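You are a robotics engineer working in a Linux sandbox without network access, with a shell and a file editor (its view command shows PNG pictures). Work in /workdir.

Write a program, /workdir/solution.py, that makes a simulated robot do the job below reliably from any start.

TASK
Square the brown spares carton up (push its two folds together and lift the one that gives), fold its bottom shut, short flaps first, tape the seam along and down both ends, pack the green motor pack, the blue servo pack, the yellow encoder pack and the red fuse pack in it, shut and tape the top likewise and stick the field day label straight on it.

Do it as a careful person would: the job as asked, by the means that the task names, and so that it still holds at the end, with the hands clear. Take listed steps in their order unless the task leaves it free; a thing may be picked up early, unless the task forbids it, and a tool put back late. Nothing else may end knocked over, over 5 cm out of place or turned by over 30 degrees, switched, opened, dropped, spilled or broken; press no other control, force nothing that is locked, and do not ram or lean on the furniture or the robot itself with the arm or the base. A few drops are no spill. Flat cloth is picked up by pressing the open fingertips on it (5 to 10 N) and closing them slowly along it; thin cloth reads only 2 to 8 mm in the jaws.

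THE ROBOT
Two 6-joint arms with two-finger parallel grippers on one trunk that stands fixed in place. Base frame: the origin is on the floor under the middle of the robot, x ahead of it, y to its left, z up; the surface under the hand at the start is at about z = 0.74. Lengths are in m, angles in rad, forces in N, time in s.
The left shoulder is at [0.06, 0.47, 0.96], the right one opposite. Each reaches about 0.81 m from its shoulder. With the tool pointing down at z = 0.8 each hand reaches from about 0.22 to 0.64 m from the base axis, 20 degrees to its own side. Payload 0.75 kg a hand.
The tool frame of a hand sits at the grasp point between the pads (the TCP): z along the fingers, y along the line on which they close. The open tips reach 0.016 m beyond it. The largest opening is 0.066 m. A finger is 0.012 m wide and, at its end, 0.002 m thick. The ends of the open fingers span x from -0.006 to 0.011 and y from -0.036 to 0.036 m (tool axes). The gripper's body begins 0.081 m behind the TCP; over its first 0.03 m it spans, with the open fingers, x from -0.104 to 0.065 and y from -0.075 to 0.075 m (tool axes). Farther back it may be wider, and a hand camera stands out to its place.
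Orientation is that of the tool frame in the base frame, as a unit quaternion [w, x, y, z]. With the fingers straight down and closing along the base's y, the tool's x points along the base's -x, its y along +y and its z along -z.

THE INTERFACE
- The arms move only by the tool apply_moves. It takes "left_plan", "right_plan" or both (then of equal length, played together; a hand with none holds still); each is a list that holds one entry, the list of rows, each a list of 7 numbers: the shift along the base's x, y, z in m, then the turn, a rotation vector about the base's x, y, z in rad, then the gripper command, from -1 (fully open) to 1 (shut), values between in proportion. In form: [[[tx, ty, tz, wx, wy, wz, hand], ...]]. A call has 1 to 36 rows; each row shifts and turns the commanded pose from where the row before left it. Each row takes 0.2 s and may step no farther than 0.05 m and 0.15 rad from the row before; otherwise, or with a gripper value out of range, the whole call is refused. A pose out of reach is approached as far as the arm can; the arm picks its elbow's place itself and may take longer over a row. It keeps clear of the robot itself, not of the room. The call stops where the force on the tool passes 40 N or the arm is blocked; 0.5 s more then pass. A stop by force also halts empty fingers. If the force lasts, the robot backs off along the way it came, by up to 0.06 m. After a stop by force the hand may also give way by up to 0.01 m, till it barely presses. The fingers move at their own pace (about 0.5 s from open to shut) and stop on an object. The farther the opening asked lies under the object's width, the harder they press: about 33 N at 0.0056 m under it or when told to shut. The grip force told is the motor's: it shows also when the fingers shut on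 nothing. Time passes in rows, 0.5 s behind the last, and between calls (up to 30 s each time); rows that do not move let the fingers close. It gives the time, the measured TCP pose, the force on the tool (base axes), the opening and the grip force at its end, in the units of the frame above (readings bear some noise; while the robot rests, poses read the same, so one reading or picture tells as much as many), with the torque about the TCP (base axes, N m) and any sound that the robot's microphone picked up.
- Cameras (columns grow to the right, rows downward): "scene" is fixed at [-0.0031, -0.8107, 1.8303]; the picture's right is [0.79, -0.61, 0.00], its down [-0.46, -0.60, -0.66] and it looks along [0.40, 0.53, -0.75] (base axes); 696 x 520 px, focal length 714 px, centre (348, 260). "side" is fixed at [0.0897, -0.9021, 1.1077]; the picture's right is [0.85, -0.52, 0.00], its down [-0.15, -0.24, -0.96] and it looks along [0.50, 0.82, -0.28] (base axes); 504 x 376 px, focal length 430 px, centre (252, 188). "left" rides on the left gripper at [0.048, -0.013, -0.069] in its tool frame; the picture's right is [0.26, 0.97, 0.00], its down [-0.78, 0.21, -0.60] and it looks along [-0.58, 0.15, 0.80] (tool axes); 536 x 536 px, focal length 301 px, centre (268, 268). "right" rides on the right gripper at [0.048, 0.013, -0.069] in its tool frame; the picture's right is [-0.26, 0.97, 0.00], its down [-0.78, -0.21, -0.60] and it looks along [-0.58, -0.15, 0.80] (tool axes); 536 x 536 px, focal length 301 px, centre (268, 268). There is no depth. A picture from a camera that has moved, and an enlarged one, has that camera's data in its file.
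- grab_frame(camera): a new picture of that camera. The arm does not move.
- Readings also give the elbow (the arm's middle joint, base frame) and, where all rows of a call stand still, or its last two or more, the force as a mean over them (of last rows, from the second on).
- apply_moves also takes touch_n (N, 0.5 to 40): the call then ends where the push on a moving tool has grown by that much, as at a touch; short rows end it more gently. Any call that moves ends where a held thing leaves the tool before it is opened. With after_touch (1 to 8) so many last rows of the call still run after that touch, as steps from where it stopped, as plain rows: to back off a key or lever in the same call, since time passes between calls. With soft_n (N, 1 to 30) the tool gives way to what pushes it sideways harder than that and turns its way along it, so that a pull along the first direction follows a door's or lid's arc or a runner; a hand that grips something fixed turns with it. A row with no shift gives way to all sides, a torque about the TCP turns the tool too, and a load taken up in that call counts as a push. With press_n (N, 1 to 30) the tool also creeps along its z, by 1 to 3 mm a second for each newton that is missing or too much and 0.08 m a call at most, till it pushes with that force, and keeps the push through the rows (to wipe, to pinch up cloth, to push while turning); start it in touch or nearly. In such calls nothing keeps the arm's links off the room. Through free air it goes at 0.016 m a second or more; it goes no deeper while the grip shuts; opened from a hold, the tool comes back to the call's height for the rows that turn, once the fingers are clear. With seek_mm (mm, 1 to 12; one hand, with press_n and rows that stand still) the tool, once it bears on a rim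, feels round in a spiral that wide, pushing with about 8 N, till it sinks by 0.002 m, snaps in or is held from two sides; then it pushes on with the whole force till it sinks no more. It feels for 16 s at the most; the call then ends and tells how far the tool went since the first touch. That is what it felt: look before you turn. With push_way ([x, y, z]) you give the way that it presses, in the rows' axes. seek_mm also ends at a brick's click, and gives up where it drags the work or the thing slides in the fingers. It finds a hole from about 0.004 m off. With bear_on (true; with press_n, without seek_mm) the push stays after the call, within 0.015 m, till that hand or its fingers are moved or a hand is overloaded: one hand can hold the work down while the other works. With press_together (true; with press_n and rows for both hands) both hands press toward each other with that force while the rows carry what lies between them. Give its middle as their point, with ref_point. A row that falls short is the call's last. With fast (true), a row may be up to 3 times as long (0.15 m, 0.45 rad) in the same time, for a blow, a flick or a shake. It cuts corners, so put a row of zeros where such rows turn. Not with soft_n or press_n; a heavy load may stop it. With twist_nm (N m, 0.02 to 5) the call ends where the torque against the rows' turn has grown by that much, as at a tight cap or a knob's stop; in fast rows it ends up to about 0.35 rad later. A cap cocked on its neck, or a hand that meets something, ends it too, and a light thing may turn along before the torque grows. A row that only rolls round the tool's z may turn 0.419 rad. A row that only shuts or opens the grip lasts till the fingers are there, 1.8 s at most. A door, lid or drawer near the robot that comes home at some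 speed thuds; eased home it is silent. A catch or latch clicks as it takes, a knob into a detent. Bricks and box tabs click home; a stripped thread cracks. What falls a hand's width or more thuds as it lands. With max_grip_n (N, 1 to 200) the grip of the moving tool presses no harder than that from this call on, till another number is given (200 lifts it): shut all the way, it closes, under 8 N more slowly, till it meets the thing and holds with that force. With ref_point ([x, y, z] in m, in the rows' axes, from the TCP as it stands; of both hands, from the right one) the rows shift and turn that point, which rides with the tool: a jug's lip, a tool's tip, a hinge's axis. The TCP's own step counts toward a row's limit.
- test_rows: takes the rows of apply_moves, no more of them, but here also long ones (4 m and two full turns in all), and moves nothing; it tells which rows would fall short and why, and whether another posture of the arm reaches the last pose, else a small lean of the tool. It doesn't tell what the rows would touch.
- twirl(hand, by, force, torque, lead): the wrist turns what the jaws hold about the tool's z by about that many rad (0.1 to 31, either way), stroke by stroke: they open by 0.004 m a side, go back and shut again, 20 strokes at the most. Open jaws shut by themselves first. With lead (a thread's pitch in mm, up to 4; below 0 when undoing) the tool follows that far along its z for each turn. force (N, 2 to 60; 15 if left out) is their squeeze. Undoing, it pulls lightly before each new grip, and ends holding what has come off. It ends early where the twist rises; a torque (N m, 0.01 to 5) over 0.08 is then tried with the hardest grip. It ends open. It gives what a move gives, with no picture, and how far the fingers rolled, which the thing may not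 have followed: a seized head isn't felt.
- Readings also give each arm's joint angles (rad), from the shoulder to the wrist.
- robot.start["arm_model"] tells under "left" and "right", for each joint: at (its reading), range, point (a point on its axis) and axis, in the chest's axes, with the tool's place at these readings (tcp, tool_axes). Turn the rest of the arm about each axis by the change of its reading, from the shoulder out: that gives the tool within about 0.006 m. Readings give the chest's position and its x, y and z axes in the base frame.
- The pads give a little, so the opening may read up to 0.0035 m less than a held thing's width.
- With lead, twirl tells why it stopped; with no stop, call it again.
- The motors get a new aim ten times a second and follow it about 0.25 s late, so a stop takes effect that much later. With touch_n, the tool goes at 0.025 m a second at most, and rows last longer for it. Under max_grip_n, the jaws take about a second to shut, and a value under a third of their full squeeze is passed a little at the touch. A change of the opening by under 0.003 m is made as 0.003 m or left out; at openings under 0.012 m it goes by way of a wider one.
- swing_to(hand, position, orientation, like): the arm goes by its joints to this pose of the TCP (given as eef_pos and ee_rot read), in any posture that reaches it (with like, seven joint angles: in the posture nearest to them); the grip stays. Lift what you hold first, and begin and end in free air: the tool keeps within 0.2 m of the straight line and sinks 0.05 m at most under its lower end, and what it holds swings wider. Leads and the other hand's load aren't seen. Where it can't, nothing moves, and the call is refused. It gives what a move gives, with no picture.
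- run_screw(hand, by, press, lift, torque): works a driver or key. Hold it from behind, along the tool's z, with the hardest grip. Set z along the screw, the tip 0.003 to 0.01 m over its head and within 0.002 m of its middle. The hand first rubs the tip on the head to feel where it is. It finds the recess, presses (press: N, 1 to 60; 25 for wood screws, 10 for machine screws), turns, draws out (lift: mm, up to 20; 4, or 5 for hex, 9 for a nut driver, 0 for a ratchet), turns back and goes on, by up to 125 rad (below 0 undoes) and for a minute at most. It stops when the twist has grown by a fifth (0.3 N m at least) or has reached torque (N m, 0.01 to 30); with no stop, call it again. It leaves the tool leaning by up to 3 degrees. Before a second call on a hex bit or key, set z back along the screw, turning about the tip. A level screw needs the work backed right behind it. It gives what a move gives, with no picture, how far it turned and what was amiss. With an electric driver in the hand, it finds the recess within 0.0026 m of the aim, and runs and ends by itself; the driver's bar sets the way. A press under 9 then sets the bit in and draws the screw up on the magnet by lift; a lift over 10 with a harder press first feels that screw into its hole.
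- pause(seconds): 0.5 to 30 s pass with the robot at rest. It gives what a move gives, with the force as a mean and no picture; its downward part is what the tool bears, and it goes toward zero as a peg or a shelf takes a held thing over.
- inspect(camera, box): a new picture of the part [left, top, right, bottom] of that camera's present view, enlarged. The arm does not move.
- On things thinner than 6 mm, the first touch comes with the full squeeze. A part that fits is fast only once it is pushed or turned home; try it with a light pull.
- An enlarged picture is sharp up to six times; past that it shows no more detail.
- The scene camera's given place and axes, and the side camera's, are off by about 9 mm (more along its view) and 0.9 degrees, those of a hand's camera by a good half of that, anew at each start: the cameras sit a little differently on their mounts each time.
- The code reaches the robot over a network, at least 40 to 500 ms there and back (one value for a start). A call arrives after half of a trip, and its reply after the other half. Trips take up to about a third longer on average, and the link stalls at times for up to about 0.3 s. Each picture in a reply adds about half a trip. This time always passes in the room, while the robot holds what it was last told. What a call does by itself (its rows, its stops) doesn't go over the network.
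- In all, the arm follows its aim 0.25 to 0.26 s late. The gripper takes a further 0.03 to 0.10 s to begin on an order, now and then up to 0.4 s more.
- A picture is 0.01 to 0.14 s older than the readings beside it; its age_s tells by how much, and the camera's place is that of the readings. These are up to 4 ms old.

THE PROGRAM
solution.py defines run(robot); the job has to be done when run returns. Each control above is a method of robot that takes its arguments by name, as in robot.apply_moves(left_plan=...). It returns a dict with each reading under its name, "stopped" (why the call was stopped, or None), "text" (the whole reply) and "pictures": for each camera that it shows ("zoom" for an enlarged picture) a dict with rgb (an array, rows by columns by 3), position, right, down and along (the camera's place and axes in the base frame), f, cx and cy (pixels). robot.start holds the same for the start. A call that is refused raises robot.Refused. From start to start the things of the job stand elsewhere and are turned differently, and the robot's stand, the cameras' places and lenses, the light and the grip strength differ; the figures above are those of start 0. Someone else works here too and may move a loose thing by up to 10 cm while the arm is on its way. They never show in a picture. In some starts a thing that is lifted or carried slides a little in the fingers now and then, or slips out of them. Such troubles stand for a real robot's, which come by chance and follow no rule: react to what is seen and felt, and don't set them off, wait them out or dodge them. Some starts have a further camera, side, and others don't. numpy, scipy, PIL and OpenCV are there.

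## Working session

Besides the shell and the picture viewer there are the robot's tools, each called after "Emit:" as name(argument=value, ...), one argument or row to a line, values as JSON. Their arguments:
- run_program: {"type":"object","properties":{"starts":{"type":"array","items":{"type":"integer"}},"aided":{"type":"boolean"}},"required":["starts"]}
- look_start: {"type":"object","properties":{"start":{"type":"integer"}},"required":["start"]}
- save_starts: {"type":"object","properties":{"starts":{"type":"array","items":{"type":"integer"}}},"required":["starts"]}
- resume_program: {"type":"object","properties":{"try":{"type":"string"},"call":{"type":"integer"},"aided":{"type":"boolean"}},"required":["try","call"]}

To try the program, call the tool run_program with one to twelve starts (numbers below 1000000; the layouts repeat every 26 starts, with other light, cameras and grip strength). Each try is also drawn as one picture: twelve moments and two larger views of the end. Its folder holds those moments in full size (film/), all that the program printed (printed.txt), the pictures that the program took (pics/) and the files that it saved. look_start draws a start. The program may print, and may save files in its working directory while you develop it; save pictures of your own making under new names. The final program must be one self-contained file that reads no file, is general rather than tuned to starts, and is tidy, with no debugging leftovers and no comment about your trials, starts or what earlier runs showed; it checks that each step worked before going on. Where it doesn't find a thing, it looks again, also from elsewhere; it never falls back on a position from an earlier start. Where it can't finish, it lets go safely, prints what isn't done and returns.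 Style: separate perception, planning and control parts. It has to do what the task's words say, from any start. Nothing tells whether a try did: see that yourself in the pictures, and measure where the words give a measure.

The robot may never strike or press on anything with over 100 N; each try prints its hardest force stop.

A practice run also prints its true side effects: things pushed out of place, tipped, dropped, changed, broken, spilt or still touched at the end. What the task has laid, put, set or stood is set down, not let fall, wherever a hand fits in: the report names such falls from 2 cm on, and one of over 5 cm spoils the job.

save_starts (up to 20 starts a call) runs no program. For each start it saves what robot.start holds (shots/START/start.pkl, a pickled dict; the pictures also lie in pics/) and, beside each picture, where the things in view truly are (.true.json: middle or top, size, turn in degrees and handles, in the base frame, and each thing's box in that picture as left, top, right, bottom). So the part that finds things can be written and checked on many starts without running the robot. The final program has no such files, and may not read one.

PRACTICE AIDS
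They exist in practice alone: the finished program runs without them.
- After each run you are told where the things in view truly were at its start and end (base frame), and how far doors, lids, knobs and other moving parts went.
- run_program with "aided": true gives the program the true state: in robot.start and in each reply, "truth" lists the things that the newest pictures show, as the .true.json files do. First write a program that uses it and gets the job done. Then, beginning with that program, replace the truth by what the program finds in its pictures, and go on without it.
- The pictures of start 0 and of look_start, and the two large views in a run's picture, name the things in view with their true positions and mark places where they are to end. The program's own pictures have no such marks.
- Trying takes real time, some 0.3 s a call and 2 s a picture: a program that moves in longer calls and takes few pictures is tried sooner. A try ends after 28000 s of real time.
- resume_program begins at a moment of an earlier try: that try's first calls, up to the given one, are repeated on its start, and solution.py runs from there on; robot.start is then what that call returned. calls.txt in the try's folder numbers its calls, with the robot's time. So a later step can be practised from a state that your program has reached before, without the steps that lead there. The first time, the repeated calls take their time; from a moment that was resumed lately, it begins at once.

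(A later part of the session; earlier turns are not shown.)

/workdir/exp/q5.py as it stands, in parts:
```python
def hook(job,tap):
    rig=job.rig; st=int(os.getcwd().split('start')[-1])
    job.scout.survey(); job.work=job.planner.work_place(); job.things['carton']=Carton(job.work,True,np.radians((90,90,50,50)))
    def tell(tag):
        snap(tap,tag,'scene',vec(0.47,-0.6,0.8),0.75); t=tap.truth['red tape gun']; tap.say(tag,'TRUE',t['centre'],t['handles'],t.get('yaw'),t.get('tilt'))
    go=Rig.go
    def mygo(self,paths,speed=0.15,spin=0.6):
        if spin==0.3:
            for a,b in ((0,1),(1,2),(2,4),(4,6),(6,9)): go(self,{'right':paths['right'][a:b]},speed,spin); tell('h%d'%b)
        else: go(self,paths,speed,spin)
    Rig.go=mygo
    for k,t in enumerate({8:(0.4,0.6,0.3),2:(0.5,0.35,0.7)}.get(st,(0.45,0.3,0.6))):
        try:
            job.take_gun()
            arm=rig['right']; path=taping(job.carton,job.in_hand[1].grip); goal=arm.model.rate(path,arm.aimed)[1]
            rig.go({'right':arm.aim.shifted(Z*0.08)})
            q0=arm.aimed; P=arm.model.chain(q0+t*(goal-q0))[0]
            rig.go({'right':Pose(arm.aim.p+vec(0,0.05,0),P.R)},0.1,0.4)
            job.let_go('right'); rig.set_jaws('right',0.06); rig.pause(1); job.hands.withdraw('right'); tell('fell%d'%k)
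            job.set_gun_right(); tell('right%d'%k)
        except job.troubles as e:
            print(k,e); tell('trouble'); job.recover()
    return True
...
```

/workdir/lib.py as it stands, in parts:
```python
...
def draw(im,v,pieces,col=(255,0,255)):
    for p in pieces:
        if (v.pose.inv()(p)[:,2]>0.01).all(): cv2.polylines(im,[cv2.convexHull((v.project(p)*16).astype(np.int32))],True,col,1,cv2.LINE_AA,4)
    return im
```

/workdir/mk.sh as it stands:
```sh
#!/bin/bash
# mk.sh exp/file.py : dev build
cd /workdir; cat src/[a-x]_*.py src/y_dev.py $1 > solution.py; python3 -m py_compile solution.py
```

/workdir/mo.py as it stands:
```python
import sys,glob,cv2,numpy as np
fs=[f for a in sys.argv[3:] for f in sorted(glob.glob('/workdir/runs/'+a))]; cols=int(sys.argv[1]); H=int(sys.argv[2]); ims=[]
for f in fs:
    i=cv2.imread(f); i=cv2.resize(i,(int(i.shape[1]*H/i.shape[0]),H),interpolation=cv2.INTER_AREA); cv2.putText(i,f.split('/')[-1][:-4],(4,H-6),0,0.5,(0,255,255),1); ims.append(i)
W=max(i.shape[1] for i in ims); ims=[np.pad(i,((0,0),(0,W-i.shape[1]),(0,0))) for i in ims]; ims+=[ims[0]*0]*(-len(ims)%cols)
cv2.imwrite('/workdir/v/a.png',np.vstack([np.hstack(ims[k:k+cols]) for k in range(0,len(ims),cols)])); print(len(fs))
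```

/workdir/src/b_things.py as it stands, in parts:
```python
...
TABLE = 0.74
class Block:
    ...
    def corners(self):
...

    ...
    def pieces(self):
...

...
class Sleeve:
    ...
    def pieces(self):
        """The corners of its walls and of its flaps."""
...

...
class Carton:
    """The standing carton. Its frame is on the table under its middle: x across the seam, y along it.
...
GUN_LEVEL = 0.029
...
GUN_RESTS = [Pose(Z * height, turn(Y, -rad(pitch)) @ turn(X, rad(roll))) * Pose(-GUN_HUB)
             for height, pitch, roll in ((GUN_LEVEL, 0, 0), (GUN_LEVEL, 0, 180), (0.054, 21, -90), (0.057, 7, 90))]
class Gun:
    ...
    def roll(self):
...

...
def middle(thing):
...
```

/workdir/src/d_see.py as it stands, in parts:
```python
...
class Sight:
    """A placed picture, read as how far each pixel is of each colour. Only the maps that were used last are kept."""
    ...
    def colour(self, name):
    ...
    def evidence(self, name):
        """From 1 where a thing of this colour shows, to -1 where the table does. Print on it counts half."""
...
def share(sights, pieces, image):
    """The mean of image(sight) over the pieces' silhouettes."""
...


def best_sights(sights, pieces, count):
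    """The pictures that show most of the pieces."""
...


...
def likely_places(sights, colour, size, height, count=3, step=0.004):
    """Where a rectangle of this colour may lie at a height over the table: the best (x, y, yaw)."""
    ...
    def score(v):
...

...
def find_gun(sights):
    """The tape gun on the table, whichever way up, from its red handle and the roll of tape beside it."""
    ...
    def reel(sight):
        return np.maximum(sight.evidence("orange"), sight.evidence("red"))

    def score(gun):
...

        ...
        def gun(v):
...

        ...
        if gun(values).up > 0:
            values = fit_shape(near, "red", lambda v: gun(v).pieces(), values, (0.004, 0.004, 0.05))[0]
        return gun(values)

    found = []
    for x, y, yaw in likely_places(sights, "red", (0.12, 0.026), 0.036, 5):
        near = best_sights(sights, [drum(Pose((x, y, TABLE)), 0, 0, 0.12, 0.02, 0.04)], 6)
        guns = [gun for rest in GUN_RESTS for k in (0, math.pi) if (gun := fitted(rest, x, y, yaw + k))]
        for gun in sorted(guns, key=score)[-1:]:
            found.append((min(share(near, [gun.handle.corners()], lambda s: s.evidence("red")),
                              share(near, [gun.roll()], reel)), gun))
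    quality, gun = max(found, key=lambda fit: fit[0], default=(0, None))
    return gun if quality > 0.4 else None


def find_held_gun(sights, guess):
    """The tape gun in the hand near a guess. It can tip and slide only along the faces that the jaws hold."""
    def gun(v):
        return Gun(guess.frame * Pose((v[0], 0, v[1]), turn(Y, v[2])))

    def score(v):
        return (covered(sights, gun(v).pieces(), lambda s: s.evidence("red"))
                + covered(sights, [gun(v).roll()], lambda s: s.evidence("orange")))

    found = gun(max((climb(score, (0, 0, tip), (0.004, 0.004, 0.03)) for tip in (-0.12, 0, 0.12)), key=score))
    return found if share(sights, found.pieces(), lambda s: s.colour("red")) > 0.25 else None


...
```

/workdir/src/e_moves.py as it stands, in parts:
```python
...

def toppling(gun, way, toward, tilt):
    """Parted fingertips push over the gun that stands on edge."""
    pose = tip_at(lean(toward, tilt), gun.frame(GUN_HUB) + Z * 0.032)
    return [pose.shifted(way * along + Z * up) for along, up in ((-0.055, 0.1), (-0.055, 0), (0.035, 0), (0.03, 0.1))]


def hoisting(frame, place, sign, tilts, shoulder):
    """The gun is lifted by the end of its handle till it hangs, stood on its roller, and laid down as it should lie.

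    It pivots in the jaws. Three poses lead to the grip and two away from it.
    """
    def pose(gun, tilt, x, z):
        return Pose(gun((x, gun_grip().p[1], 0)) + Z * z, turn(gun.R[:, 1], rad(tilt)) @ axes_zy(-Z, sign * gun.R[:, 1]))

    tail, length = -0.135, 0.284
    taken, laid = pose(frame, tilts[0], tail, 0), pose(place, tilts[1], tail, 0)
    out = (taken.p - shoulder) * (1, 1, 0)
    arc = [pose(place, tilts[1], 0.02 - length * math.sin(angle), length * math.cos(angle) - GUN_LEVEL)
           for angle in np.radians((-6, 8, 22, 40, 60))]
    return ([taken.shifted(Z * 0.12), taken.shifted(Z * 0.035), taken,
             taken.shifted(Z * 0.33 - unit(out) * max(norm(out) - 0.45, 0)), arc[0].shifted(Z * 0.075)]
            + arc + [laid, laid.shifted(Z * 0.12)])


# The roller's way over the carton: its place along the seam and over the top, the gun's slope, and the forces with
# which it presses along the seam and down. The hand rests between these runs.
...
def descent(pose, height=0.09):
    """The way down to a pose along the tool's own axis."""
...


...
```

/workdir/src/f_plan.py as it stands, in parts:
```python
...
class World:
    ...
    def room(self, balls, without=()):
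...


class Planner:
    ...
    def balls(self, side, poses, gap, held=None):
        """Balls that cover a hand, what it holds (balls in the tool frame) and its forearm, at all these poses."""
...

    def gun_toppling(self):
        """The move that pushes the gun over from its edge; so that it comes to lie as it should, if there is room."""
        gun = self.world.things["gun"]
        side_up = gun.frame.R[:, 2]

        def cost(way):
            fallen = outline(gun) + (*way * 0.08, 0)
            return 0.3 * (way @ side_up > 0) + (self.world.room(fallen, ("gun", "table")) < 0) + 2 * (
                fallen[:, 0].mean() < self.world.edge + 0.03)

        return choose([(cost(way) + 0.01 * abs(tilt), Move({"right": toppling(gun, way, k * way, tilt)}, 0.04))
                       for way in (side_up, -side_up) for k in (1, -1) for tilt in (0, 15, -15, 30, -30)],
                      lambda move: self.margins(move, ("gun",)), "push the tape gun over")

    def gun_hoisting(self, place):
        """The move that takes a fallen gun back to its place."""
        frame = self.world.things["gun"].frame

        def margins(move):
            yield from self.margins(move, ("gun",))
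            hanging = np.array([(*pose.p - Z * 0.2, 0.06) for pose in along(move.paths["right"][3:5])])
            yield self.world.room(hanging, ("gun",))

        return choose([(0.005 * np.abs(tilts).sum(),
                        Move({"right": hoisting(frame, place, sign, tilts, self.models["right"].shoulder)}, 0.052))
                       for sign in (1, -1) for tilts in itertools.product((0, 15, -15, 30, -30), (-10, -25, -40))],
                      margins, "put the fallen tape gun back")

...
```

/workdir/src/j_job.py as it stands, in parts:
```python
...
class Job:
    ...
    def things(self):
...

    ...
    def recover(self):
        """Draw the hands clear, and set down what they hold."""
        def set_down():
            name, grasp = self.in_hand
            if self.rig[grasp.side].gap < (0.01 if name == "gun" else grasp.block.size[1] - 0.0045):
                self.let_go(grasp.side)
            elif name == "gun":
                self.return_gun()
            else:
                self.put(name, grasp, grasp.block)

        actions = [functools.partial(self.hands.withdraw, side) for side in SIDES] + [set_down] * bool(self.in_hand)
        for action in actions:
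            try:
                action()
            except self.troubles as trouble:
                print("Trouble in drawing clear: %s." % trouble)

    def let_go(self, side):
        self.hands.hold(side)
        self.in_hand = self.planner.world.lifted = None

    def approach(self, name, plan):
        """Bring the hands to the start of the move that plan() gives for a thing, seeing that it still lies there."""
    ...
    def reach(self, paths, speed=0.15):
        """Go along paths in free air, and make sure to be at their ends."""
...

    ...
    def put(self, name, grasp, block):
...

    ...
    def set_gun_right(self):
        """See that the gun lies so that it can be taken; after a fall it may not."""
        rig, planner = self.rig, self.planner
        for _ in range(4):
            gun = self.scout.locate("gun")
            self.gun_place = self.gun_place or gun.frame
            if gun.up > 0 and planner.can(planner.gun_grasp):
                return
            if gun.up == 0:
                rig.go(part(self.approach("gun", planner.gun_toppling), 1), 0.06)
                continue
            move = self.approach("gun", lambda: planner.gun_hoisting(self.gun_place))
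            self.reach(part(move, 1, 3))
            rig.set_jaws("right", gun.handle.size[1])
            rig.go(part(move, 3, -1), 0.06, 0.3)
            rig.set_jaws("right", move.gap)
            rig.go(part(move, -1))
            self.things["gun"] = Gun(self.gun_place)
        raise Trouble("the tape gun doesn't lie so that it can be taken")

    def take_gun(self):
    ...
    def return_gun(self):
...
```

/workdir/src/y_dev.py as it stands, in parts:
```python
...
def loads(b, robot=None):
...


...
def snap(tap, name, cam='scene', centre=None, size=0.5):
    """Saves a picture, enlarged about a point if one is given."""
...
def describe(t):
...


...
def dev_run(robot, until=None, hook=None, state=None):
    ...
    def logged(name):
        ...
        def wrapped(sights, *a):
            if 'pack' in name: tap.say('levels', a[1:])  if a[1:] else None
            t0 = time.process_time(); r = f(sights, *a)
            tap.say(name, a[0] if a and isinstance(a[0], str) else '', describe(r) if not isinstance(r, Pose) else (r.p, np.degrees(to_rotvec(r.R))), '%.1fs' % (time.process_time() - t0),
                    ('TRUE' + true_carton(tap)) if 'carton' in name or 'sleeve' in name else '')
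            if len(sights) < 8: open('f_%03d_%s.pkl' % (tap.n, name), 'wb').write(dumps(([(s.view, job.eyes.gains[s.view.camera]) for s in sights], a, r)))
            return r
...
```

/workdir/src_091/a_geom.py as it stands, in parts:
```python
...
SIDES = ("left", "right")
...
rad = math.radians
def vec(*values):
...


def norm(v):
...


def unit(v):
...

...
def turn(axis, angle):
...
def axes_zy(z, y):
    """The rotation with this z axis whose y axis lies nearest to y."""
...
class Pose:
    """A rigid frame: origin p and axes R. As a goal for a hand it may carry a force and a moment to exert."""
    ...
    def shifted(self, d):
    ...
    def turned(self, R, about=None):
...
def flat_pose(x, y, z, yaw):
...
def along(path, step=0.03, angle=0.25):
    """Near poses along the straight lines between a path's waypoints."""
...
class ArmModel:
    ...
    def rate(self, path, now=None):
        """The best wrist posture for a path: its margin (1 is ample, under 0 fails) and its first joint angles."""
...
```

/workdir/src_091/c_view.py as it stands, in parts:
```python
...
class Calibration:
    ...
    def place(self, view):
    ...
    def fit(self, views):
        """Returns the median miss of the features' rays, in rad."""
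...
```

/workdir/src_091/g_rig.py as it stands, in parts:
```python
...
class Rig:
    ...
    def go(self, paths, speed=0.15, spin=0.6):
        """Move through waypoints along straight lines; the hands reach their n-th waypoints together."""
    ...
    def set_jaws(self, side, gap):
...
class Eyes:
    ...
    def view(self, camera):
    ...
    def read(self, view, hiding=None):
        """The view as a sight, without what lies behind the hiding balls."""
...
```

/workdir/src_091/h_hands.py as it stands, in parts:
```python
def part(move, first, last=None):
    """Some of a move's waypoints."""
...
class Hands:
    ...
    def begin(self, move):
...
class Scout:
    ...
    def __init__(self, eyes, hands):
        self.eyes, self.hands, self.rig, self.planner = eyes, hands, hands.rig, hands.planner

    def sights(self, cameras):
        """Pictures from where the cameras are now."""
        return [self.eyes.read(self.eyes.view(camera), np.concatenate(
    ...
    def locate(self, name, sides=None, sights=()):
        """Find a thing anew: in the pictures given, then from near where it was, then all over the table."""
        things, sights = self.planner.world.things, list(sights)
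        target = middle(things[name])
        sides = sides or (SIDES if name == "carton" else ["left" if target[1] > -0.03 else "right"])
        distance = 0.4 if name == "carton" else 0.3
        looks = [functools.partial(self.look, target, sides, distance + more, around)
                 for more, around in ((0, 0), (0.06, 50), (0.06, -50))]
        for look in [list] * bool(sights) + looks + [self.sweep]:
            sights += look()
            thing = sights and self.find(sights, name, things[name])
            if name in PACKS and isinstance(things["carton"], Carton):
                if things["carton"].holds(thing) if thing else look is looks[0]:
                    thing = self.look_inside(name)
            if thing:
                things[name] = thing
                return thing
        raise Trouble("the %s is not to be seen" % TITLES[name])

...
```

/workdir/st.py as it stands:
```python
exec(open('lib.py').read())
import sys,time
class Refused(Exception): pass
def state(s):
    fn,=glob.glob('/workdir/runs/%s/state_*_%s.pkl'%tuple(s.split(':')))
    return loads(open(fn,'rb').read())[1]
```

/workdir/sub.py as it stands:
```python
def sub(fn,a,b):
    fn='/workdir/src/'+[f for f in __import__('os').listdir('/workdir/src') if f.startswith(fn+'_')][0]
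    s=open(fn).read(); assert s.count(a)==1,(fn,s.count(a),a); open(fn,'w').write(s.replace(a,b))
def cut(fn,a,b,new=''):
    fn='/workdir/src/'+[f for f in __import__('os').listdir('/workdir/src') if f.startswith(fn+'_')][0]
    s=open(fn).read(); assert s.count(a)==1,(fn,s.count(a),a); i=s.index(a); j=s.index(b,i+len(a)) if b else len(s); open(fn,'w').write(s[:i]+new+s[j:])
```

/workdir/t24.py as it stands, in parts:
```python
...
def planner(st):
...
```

View /workdir/v/a.png

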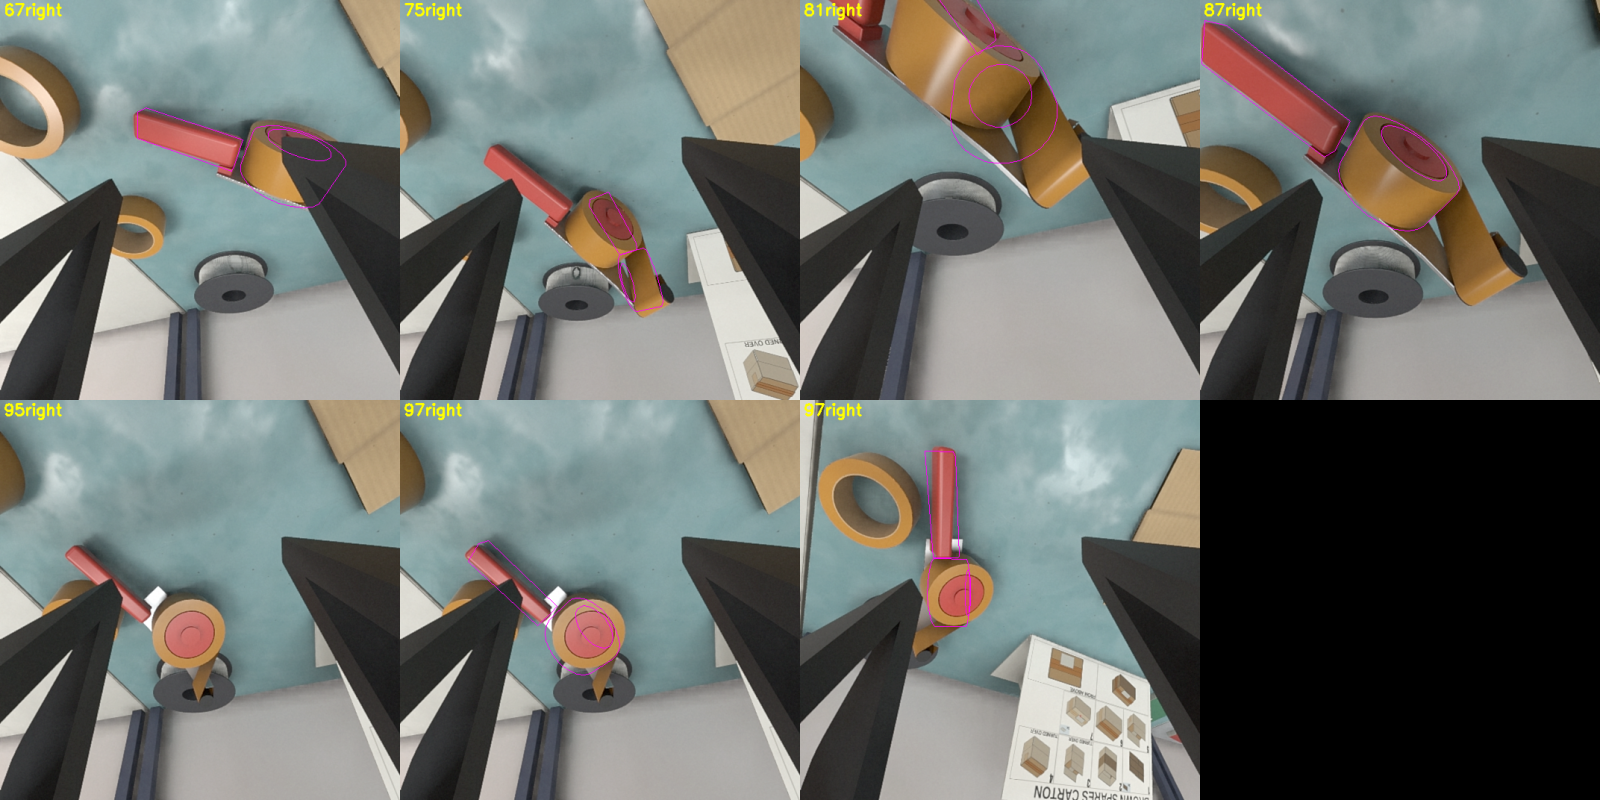

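```bash
cd /workdir && cat > /tmp/ed.py <<'EOF'
from sub import *
cut('d', '''        for gun in sorted(guns, key=score)[-1:]:''', "def find_held_gun", '''        for gun in sorted(guns, key=score)[-1:]:
            if min(share(near, [gun.handle.corners()], lambda s: s.evidence("red")), share(near, [gun.roll()], reel)) > 0.4:
                found.append((score(gun), gun))
    return max(found, key=lambda fit: fit[0])[1] if found else None


''')
cut('e', "def toppling(", "# The roller's way over the carton:", '''def hoisting(gun, place, sign, tilts, shoulder):
    """A fallen gun is lifted by the end of its handle till it hangs, stood on its roller, and laid down at a place.

    It pivots in the jaws; one that stood on edge is rolled over at the end. Three poses lead to the grip, and one away.
    """
    def pose(point, across, tilt):
        return Pose(point, turn(across, rad(tilt)) @ axes_zy(-Z, sign * across))

    def over_place(x, z):
        return pose(place((x, tail[1], z)), place.R[:, 1], tilts[1])

    tail, length = vec(-0.135, -0.018, 0), 0.284
    taken = pose(np.maximum(gun.frame(tail), (-9, -9, TABLE + 0.021)), gun.frame.R[:, 1 if gun.up else 2], tilts[0])
    out = (taken.p - shoulder) * (1, 1, 0)
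    arc = [over_place(0.02 - length * math.sin(angle), length * math.cos(angle) - GUN_LEVEL)
           for angle in np.radians((-6, 8, 22, 40, 60))] + [over_place(tail[0], 0 if gun.up else 0.01)]
    laid = arc[-1].turned(turn(place.R[:, 0], 0 if gun.up else rad(45)))
    return ([taken.shifted(Z * 0.15), taken.shifted(Z * 0.04), taken,
             taken.shifted(Z * 0.34 - unit(out) * max(norm(out) - 0.45, 0)), arc[0].shifted(Z * 0.085)]
            + arc + [laid, descent(laid, 0.14)[0]])


''')
cut('f', "    def gun_toppling(self):", "    def gun_hoisting", "")
sub('f', '''        frame = self.world.things["gun"].frame

        def margins(move):
            yield from self.margins(move, ("gun",))
''', '''        gun = self.world.things["gun"]

        def margins(move):
            yield from self.margins(move, ("gun", "table"))
''')
sub('f', "hoisting(frame, place,", "hoisting(gun, place,")
sub('j', '''            if gun.up == 0:
                rig.go(part(self.approach("gun", planner.gun_toppling), 1), 0.06)
                continue
''', '')
sub('j', '''rig.set_jaws("right", gun.handle.size[1])''', '''rig.set_jaws("right", gun.handle.size[1 if self.things["gun"].up else 2])''')
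sub('j', '''        def set_down():
            name, grasp = self.in_hand
            if self.rig[grasp.side].gap < (0.01 if name == "gun" else grasp.block.size[1] - 0.0045):
                self.let_go(grasp.side)
            elif name == "gun":
                self.return_gun()
            else:
                self.put(name, grasp, grasp.block)

        actions = [functools.partial(self.hands.withdraw, side) for side in SIDES] + [set_down] * bool(self.in_hand)
''', '''        actions = [functools.partial(self.hands.withdraw, side) for side in SIDES]
        if self.in_hand:
            name, grasp = self.in_hand
            if self.rig[grasp.side].gap < (0.01 if name == "gun" else grasp.block.size[1] - 0.0045):
                self.scout.fallen[name] = vec(*self.rig[grasp.side].pose.p[:2], TABLE)
                self.let_go(grasp.side)
            else:
                actions.append(self.return_gun if name == "gun" else lambda: self.put(name, grasp, grasp.block))
''')
sub('h', '''hands.rig, hands.planner

    def sights''', '''hands.rig, hands.planner
        self.fallen = {}  # the points of the table over which things have left a hand

    def sights''')
sub('h', '''        target = middle(things[name])
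''', '''        target = self.fallen.pop(name, middle(things[name]))
''')
sub('h', '''        for look in [list] * bool(sights) + looks''', '''        if name == "gun":
            looks[0]  = lambda: self.look(target, sides, 0.38, 45, 25) + self.look(target, sides, distance)
        for look in [list] * bool(sights) + looks''')
sub('h', "looks[0]  =", "looks[0] =")
EOF
PYTHONPATH=. python3 /tmp/ed.py; python3 - <<'EOF'
s=open('/workdir/exp/q5.py').read()
s=s.replace("job.things['carton']=Carton(","job.things['flat']=job.things['carton']; job.things['carton']=Carton(")
s=s.replace("snap(tap,tag,'scene',vec(0.47,-0.6,0.8),0.75);","snap(tap,tag,'right' if tag[0] in 'rt' else 'scene',None if tag[0] in 'rt' else vec(0.47,-0.6,0.9),0.75);")
s=s.replace("(4,6),(6,9))","(4,6),(6,8),(8,9))")
s=s.replace("{8:(0.4,0.6,0.3),2:(0.5,0.35,0.7)}.get(st,(0.45,0.3,0.6))","(0.5,0.45,-1)")
s=s.replace("            job.take_gun()\n","""            if t<0:
                job.set_gun_right(); P=job.gun_place*Pose(vec(0,-0.036,0),turn(X,math.pi)); 
                job.things['gun']=Gun(job.things['gun'].frame*Pose(vec(0,-0.036,0),turn(X,math.pi)))
                move=job.approach('gun',lambda: job.planner.gun_hoisting(job.gun_place)) if 0 else job.planner.gun_hoisting(job.gun_place)
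                job.hands.begin(move); job.reach(part(move,1,3)); rig.set_jaws('right',0.0185); rig.go(part(move,3,-1),0.06,0.3); rig.set_jaws('right',0.052); rig.go(part(move,-1)); tell('flipped')
                job.set_gun_right(); tell('right%d'%k); continue
            job.take_gun()
""")
s=s.replace("job.let_go('right');","job.scout.fallen['gun']=vec(*arm.pose.p[:2],TABLE); job.let_go('right');")
open('/workdir/exp/q5.py','w').write(s)
EOF
./mk.sh exp/q5.py; python3 t25.py $(ls runs/092_start8/f_*gun.pkl | tail -n +4 | head -3 | sed 's/.*f_0*\([0-9]*\)_.*/092_start8:\1/'); cat > t44.py <<'EOF'
exec(open('lib.py').read())
for f in sorted(glob.glob('runs/092*/f_*find_gun.pkl')):
    V,a,r=loads(open(f,'rb').read()); print(f[9:22],len(V),describe(find_gun([Sight(v,g) for v,g in V])))
EOF
python3 t44.py
```

```text
start2/f_050_ 1 (0.574 -0.552 -6.8) up1 z[0.1 1.  0. ]
start2/f_067_ 1 (0.582 -0.494 55.9) up0 z[ 0.2  0.3 -0.9]
start2/f_075_ 1 (0.654 -0.564 26.9) up-1 z[ 0.5 -0.9  0. ]
start2/f_081_ 1 (0.687 -0.498 19.1) up-1 z[ 0.3 -0.9  0. ]
start2/f_087_ 1 (0.631 -0.532 40.3) up0 z[ 0.3  0.2 -0.9]
start2/f_095_ 1 None
start2/f_097_ 2 (0.678 -0.600 29.9) up0 z[ 0.3  0.2 -0.9]
start8/f_050_ 1 (0.430 -0.631 15.0) up1 z[-0.3  1.   0. ]
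start8/f_070_ 1 (0.381 -0.608 -27.4) up1 z[0.5 0.9 0. ]
start8/f_073_ 1 (0.380 -0.608 -28.2) up1 z[0.5 0.9 0. ]
start8/f_093_ 1 None
start8/f_095_ 2 None
start8/f_097_ 3 None
start8/f_130_ 1 None
start8/f_132_ 2 None
start8/f_134_ 3 None
start8/f_166_ 1 None
start8/f_168_ 2 None
start8/f_170_ 3 None
```

```bash
cd /workdir && cat > /tmp/ed.py <<'EOF'
from sub import *
sub('d', '''        return np.maximum(sight.evidence("orange"), sight.evidence("red"))
''', '''        """The bright side plate, which mirrors the table, may hide a part of the roll."""
        return np.maximum(np.maximum(sight.evidence("orange"), sight.evidence("red")), -0.25)
''')
sub('d', '''if min(share(near, [gun.handle.corners()], lambda s: s.evidence("red")), share(near, [gun.roll()], reel)) > 0.4:''',
 '''if share(near, [gun.handle.corners()], lambda s: s.evidence("red")) > 0.5 and share(near, [gun.roll()], reel) > 0.25:''')
sub('y', "if len(sights) < 8:", "if len(sights) < (20 if 'gun' in name else 8):")
EOF
PYTHONPATH=. python3 /tmp/ed.py; ./mk.sh exp/q5.py
```

```text
(no output)
```

Emit:
run_program(
  starts=[8,2],
  aided=true,
)

```text
start 8: the program ran to its end; ended at 341 s after 184 calls; force stops 0; side effects: none; picture: runs/093_start8/film.png
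truly, at the start (base frame, m): brown spares carton middle [0.383, -0.287, 0.742], turned -7.0 degrees; green motor pack middle [0.329, 0.038, 0.76], turned -167.0 degrees; brown spares carton inside top [0.377, -0.331, 0.818], turned -7.0 degrees; blue servo pack middle [0.58, -0.101, 0.757], turned 53.0 degrees; yellow encoder pack middle [0.421, -0.121, 0.759], turned 109.0 degrees; red fuse pack middle [0.402, 0.117, 0.752], turned 161.0 degrees; field day label middle [0.501, 0.013, 0.815], turned -90.0 degrees; brown spares carton left bottom flap middle [0.337, -0.367, 0.748], turned to 0.0 degrees (shut 90.0, open 0.0); brown spares carton front bottom flap middle [0.371, -0.375, 0.742], turned to 0.0 degrees (shut 90.0, open 0.0); brown spares carton left wall middle [0.348, -0.282, 0.748], turned to 2.0 degrees (shut 90.0, open 0.0); brown spares carton back bottom flap middle [0.52, -0.394, 0.751], turned to 0.0 degrees (shut 90.0, open 0.0); brown spares carton back wall middle [0.532, -0.306, 0.751], turned to 178.0 degrees (shut 90.0, open 0.0); brown spares carton left top flap middle [0.359, -0.198, 0.748], turned to 0.0 degrees (shut 90.0, open 0.0); brown spares carton right bottom flap middle [0.555, -0.395, 0.744], turned to -0.0 degrees (shut 90.0, open 0.0); brown spares carton front top flap middle [0.394, -0.199, 0.742], turned to 0.0 degrees (shut 90.0, open 0.0); red tape gun middle [0.433, -0.629, 0.769], turned 15.0 degrees
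truly, at the end (base frame, m): brown spares carton middle [0.383, -0.278, 0.742], turned -7.0 degrees; green motor pack middle [0.329, 0.038, 0.76], turned -167.0 degrees; brown spares carton inside top [0.377, -0.322, 0.819], turned -7.0 degrees; blue servo pack middle [0.58, -0.101, 0.757], turned 53.0 degrees; yellow encoder pack middle [0.421, -0.12, 0.759], turned 109.0 degrees; red fuse pack middle [0.402, 0.117, 0.752], turned 161.0 degrees; field day label middle [0.501, 0.013, 0.815], turned -90.0 degrees; red tape gun middle [0.447, -0.425, 0.776], turned -32.0 degrees; parcel tape roll middle [0.53, 0.23, 0.764], turned 90.0 degrees; label feeder middle [0.537, 0.013, 0.777], turned -90.0 degrees; brown spares carton back bottom flap middle [0.52, -0.386, 0.751], turned to 0.7 degrees (shut 90.0, open 0.0); brown spares carton front bottom flap middle [0.372, -0.366, 0.742], turned to 0.2 degrees (shut 90.0, open 0.0); brown spares carton left bottom flap middle [0.337, -0.358, 0.748], turned to 0.0 degrees (shut 90.0, open 0.0); brown spares carton right bottom flap middle [0.556, -0.386, 0.744], turned to -0.2 degrees (shut 90.0, open 0.0); brown spares carton back wall middle [0.532, -0.297, 0.751], turned to 178.0 degrees (shut 90.0, open 0.0); brown spares carton left wall middle [0.348, -0.274, 0.748], turned to 2.0 degrees (shut 90.0, open 0.0)
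truly, parts that move: brown spares carton left bottom flap turns from 90 (shut) to 0 (open) degrees: 0 at the start, 0 to 0 on the way, 0 at the end; brown spares carton front bottom flap turns from 90 (shut) to 0 (open) degrees: 0 at the start, 0 to 0.2 on the way, 0.2 at the end; brown spares carton left wall turns from 90 (shut) to 0 (open) degrees: 2 at the start, 2 to 2 on the way, 2 at the end; brown spares carton back bottom flap turns from 90 (shut) to 0 (open) degrees: 0 at the start, 0 to 0.7 on the way, 0.7 at the end; brown spares carton back wall turns from 90 (shut) to 0 (open) degrees: 178 at the start, 178 to 178 on the way, 178 at the end; brown spares carton left top flap turns from 90 (shut) to 0 (open) degrees: 0 at the start, 0 to 0 on the way, 0 at the end; brown spares carton right bottom flap turns from 90 (shut) to 0 (open) degrees: -0 at the start, -0.2 to -0 on the way, -0.2 at the end; brown spares carton front top flap turns from 90 (shut) to 0 (open) degrees: 0 at the start, 0 to 0.3 on the way, 0.3 at the end
0 the tape gun is not to be seen
1 the tape gun is not to be seen
2 the tape gun is not to be seen

start 2: the program ran to its end; ended at 147 s after 93 calls; force stops 0; side effects: none; picture: runs/093_start2/film.png
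truly, at the start (base frame, m): brown spares carton middle [0.419, -0.161, 0.742], turned -74.0 degrees; green motor pack middle [0.448, 0.062, 0.76], turned -99.0 degrees; brown spares carton inside top [0.376, -0.173, 0.818], turned -74.0 degrees; blue servo pack middle [0.48, 0.187, 0.757], turned -167.0 degrees; yellow encoder pack middle [0.461, 0.271, 0.759], turned 45.0 degrees; red fuse pack middle [0.365, 0.214, 0.752], turned -3.0 degrees; field day label middle [0.604, 0.054, 0.815], turned -55.0 degrees; brown spares carton left wall middle [0.409, -0.128, 0.748], turned to 2.0 degrees (shut 90.0, open 0.0); brown spares carton left bottom flap middle [0.327, -0.15, 0.748], turned to 0.0 degrees (shut 90.0, open 0.0); brown spares carton front bottom flap middle [0.333, -0.185, 0.742], turned to 0.0 degrees (shut 90.0, open 0.0); brown spares carton left top flap middle [0.491, -0.105, 0.748], turned to 0.0 degrees (shut 90.0, open 0.0); brown spares carton front top flap middle [0.504, -0.137, 0.742], turned to 0.0 degrees (shut 90.0, open 0.0); brown spares carton back wall middle [0.459, -0.306, 0.751], turned to 178.0 degrees (shut 90.0, open 0.0); brown spares carton back bottom flap middle [0.374, -0.33, 0.751], turned to 0.0 degrees (shut 90.0, open 0.0); brown spares carton back top flap middle [0.545, -0.282, 0.751], turned to 0.0 degrees (shut 90.0, open 0.0); brown spares carton right wall middle [0.469, -0.34, 0.744], turned to 2.0 degrees (shut 90.0, open 0.0)
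truly, at the end (base frame, m): brown spares carton middle [0.397, -0.167, 0.742], turned -69.0 degrees; green motor pack middle [0.448, 0.062, 0.76], turned -99.0 degrees; brown spares carton inside top [0.355, -0.183, 0.819], turned -69.0 degrees; blue servo pack middle [0.48, 0.187, 0.757], turned -167.0 degrees; yellow encoder pack middle [0.461, 0.271, 0.759], turned 45.0 degrees; red fuse pack middle [0.365, 0.214, 0.752], turned -3.0 degrees; field day label middle [0.604, 0.054, 0.815], turned -55.0 degrees; red tape gun middle [0.59, -0.473, 0.789], turned 41.0 degrees; brown spares carton right wall middle [0.463, -0.34, 0.744], turned to 2.0 degrees (shut 90.0, open 0.0); brown spares carton right bottom flap middle [0.384, -0.37, 0.744], turned to 0.0 degrees (shut 90.0, open 0.0); brown spares carton back wall middle [0.45, -0.307, 0.751], turned to 178.0 degrees (shut 90.0, open 0.0); brown spares carton back bottom flap middle [0.367, -0.339, 0.751], turned to 0.2 degrees (shut 90.0, open 0.0); brown spares carton right top flap middle [0.542, -0.31, 0.744], turned to -0.2 degrees (shut 90.0, open 0.0); brown spares carton back top flap middle [0.533, -0.275, 0.751], turned to 0.6 degrees (shut 90.0, open 0.0); parcel tape roll middle [0.42, -0.72, 0.764], turned 90.0 degrees; parcel tape roll middle [0.58, 0.33, 0.764], turned 90.0 degrees
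truly, parts that move: brown spares carton left wall turns from 90 (shut) to 0 (open) degrees: 2 at the start, 2 to 2 on the way, 2 at the end; brown spares carton left bottom flap turns from 90 (shut) to 0 (open) degrees: 0 at the start, 0 to 0 on the way, 0 at the end; brown spares carton front bottom flap turns from 90 (shut) to 0 (open) degrees: 0 at the start, 0 to 0.1 on the way, 0.1 at the end; brown spares carton left top flap turns from 90 (shut) to 0 (open) degrees: 0 at the start, 0 to 0 on the way, 0 at the end; brown spares carton front top flap turns from 90 (shut) to 0 (open) degrees: 0 at the start, 0 to 0 on the way, 0 at the end; brown spares carton back wall turns from 90 (shut) to 0 (open) degrees: 178 at the start, 178 to 178 on the way, 178 at the end; brown spares carton back bottom flap turns from 90 (shut) to 0 (open) degrees: 0 at the start, 0 to 0.2 on the way, 0.2 at the end; brown spares carton back top flap turns from 90 (shut) to 0 (open) degrees: 0 at the start, 0 to 0.6 on the way, 0.6 at the end
0 there is no room or no reach to put the fallen tape gun back
1 there is no room or no reach to put the fallen tape gun back
2 there is no room or no reach to put the fallen tape gun back
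```

```bash
cd /workdir && for s in 8 2; do grep "^#" runs/093_start$s/log.txt | grep -v "find_pack\|feeder\|flat_c" | sed 's/0\././g' | cut -c1-150; done; python3 mo.py 8 190 "093_start8/s_*.png" "093_start2/s_*.png"
```

```text
# find_gun  (.432 -.632 15.4) up1 z[-.3  1.   . ] 1.8s 
# find_gun  (.431 -.632 15.0) up1 z[-.3  1.   . ] .4s 
# fell0 TRUE [.447, -.425, .776] [[.377, -.361, .783]] -32.0 172
# find_gun  None .2s 
# find_gun  None .2s 
# find_gun  None .2s 
# find_gun  None .9s 
# TROUBLE the tape gun is not to be seen
# trouble TRUE [.447, -.425, .776] [[.377, -.361, .783]] -32.0 172
# find_gun  None .3s 
# find_gun  None .3s 
# find_gun  None .2s 
# find_gun  None .8s 
# TROUBLE the tape gun is not to be seen
# trouble TRUE [.447, -.425, .776] [[.377, -.361, .783]] -32.0 172
# find_gun  None .3s 
# find_gun  None .3s 
# find_gun  None .2s 
# find_gun  None .8s 
# TROUBLE the tape gun is not to be seen
# trouble TRUE [.447, -.425, .776] [[.377, -.361, .783]] -32.0 172
# find_gun  (.573 -.550 -6.1) up1 z[.1 1.  . ] 2.1s 
# find_gun  (.572 -.551 -7.0) up1 z[.1 1.  . ] .3s 
# fell0 TRUE [.59, -.473, .789] [[.519, -.534, .772]] 41.0 90
# find_gun  (.596 -.477 39.7) up0 z[ .3  .2 -.9] .5s 
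# trouble TRUE [.59, -.473, .789] [[.519, -.534, .772]] 41.0 90
# find_gun  (.596 -.474 4.9) up0 z[ .3  .2 -.9] .5s 
# trouble TRUE [.59, -.473, .789] [[.519, -.534, .772]] 41.0 90
# find_gun  (.600 -.474 39.2) up0 z[ .3  .2 -.9] .5s 
# trouble TRUE [.59, -.473, .789] [[.519, -.534, .772]] 41.0 90
8
```

View /workdir/v/a.png

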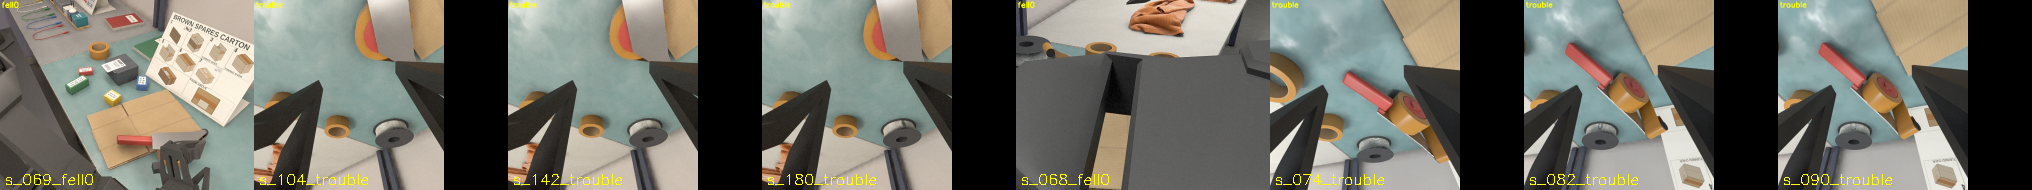

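```bash
cd /workdir && ls runs/093_start8 runs/093_start2 | grep pkl | xargs; cat > t45.py <<'EOF'
exec(open('st.py').read())
f=sorted(glob.glob('runs/093_start8/f_*gun.pkl'))[4]; V,a,r=loads(open(f,'rb').read()); S=[Sight(v,g) for v,g in V]; print(f,len(S))
P=likely_places(S,'red',(0.12,0.026),0.036,5); print(np.array(P))
ims=[]
g=Gun(flat_pose(0,0,TABLE,rad(-32))*GUN_RESTS[1]); g=Gun(g.frame.shifted(vec(0.377+0.003,-0.361,0.783)-g.frame((-0.09,-0.0173,0))))
for s in best_sights(S,g.pieces(),4):
    print(s.view.camera,share([s],[g.handle.corners()],lambda s:s.evidence('red')),share([s],[g.roll()],lambda s:s.colour('orange')),share([s],[g.roll()],lambda s:s.colour('red')))
    ims.append(cv2.resize(draw(s.view.rgb.copy(),s.view,[g.handle.corners(),g.roll()]),(480,480)))
out(ims)
J=loads(open(sorted(glob.glob('runs/093_start2/state_*'))[-1],'rb').read())[1]; pl=J.planner; gun=J.things['gun']; M=pl.models['right']
for sign in (1,-1):
  for tilts in itertools.product((0,20,-20,35,-35),(-10,-25,-40)):
    p=hoisting(gun,J.gun_place,sign,tilts,M.shoulder)
    print(sign,tilts,'%.1f'%M.rate(p)[0],np.array([M.rate([q])[0] for q in p]).round(1),'%.1f'%pl.world.room(pl.balls('right',along(p),0.052),('gun','table')))
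EOF
python3 t45.py
```

```text
f_052_find_gun.pkl f_073_find_gun.pkl f_081_find_gun.pkl f_089_find_gun.pkl state_00_52.pkl state_00_73.pkl state_00_81.pkl state_00_89.pkl f_052_find_gun.pkl f_074_find_gun.pkl f_076_find_gun.pkl f_078_find_gun.pkl f_103_find_gun.pkl f_112_find_gun.pkl f_114_find_gun.pkl f_116_find_gun.pkl f_141_find_gun.pkl f_150_find_gun.pkl f_152_find_gun.pkl f_154_find_gun.pkl f_179_find_gun.pkl state_00_52.pkl
runs/093_start8/f_103_find_gun.pkl 17
[[ 0.38  -0.366 -0.524]]
right 0.0 0.12122613926849285 0.0901770428207703
right 0.08288416862487794 0.11171753707082394 0.06883771911526937
right 0.8255119701423267 0.12907213082342792 0.026747799536379745
scene 0.7064743041992188 0.3304004682085658 0.13520114529850194
1 (0, -10) -1.0 [ 4.   3.1  2.7  1.4 -1.   0.3  2.8  4.4  4.6  3.1  1.9  2.7  3.5] -1.2
1 (0, -25) -0.1 [ 4.   3.1  2.7  1.4  0.6  2.3  4.5  3.9  3.   1.5 -0.1  3.   4.2] -0.8
1 (0, -40) -0.1 [4.  3.1 2.7 1.4 2.7 3.  2.5 2.1 1.3 0.2 1.5 2.9 3.3] 0.9
1 (20, -10) -1.0 [ 3.   2.3  1.9 -0.3 -1.   0.3  2.8  4.4  4.6  3.1  1.9  2.7  3.5] -1.2
1 (20, -25) -0.3 [ 3.   2.3  1.9 -0.3  0.6  2.3  4.5  3.9  3.   1.5 -0.1  3.   4.2] -0.8
1 (20, -40) -0.3 [ 3.   2.3  1.9 -0.3  2.7  3.   2.5  2.1  1.3  0.2  1.5  2.9  3.3] 0.9
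1 (-20, -10) -1.0 [ 4.2  2.8  2.4  3.  -1.   0.3  2.8  4.4  4.6  3.1  1.9  2.7  3.5] -1.2
1 (-20, -25) -0.1 [ 4.2  2.8  2.4  3.   0.6  2.3  4.5  3.9  3.   1.5 -0.1  3.   4.2] -0.8
1 (-20, -40) -0.1 [4.2 2.8 2.4 3.  2.7 3.  2.5 2.1 1.3 0.2 1.5 2.9 3.3] 0.9
1 (35, -10) -1.0 [ 1.7  1.6  1.2 -1.  -1.   0.3  2.8  4.4  4.6  3.1  1.9  2.7  3.5] -1.2
1 (35, -25) -1.0 [ 1.7  1.6  1.2 -1.   0.6  2.3  4.5  3.9  3.   1.5 -0.1  3.   4.2] -0.8
1 (35, -40) -1.0 [ 1.7  1.6  1.2 -1.   2.7  3.   2.5  2.1  1.3  0.2  1.5  2.9  3.3] 0.9
1 (-35, -10) -1.0 [ 3.8  2.8  2.5  3.9 -1.   0.3  2.8  4.4  4.6  3.1  1.9  2.7  3.5] -1.2
1 (-35, -25) -0.1 [ 3.8  2.8  2.5  3.9  0.6  2.3  4.5  3.9  3.   1.5 -0.1  3.   4.2] -0.8
1 (-35, -40) -0.1 [3.8 2.8 2.5 3.9 2.7 3.  2.5 2.1 1.3 0.2 1.5 2.9 3.3] 0.9
-1 (0, -10) -1.0 [ 3.5  3.1  2.7  1.4 -1.  -0.6 -0.5 -0.4 -0.3 -0.1 -0.2  2.7  3.5] -0.9
-1 (0, -25) -0.5 [ 3.5  3.1  2.7  1.4 -0.5 -0.5 -0.4 -0.2  0.1  0.8 -0.1  3.   4.2] 0.6
-1 (0, -40) -0.4 [ 3.5  3.1  2.7  1.4 -0.4 -0.2 -0.1  0.3  1.1  0.2  0.3  2.9  3.3] 0.4
-1 (20, -10) -1.0 [ 2.8  2.3  1.9 -0.3 -1.  -0.6 -0.5 -0.4 -0.3 -0.1 -0.2  2.7  3.5] -0.9
-1 (20, -25) -0.5 [ 2.8  2.3  1.9 -0.3 -0.5 -0.5 -0.4 -0.2  0.1  0.8 -0.1  3.   4.2] 0.6
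-1 (20, -40) -0.4 [ 2.8  2.3  1.9 -0.3 -0.4 -0.2 -0.1  0.3  1.1  0.2  0.3  2.9  3.3] 0.4
-1 (-20, -10) -1.0 [ 4.2  2.8  2.4  3.  -1.  -0.6 -0.5 -0.4 -0.3 -0.1 -0.2  2.7  3.5] -0.9
-1 (-20, -25) -0.5 [ 4.2  2.8  2.4  3.  -0.5 -0.5 -0.4 -0.2  0.1  0.8 -0.1  3.   4.2] 0.6
-1 (-20, -40) -0.4 [ 4.2  2.8  2.4  3.  -0.4 -0.2 -0.1  0.3  1.1  0.2  0.3  2.9  3.3] 0.4
-1 (35, -10) -1.0 [ 1.7  1.6  1.2 -1.  -1.  -0.6 -0.5 -0.4 -0.3 -0.1 -0.2  2.7  3.5] -0.9
-1 (35, -25) -1.0 [ 1.7  1.6  1.2 -1.  -0.5 -0.5 -0.4 -0.2  0.1  0.8 -0.1  3.   4.2] 0.6
-1 (35, -40) -1.0 [ 1.7  1.6  1.2 -1.  -0.4 -0.2 -0.1  0.3  1.1  0.2  0.3  2.9  3.3] 0.4
-1 (-35, -10) -1.0 [ 3.8  2.8  2.5  3.9 -1.  -0.6 -0.5 -0.4 -0.3 -0.1 -0.2  2.7  3.5] -0.9
-1 (-35, -25) -0.5 [ 3.8  2.8  2.5  3.9 -0.5 -0.5 -0.4 -0.2  0.1  0.8 -0.1  3.   4.2] 0.3
-1 (-35, -40) -0.4 [ 3.8  2.8  2.5  3.9 -0.4 -0.2 -0.1  0.3  1.1  0.2  0.3  2.9  3.3] 0.3
```

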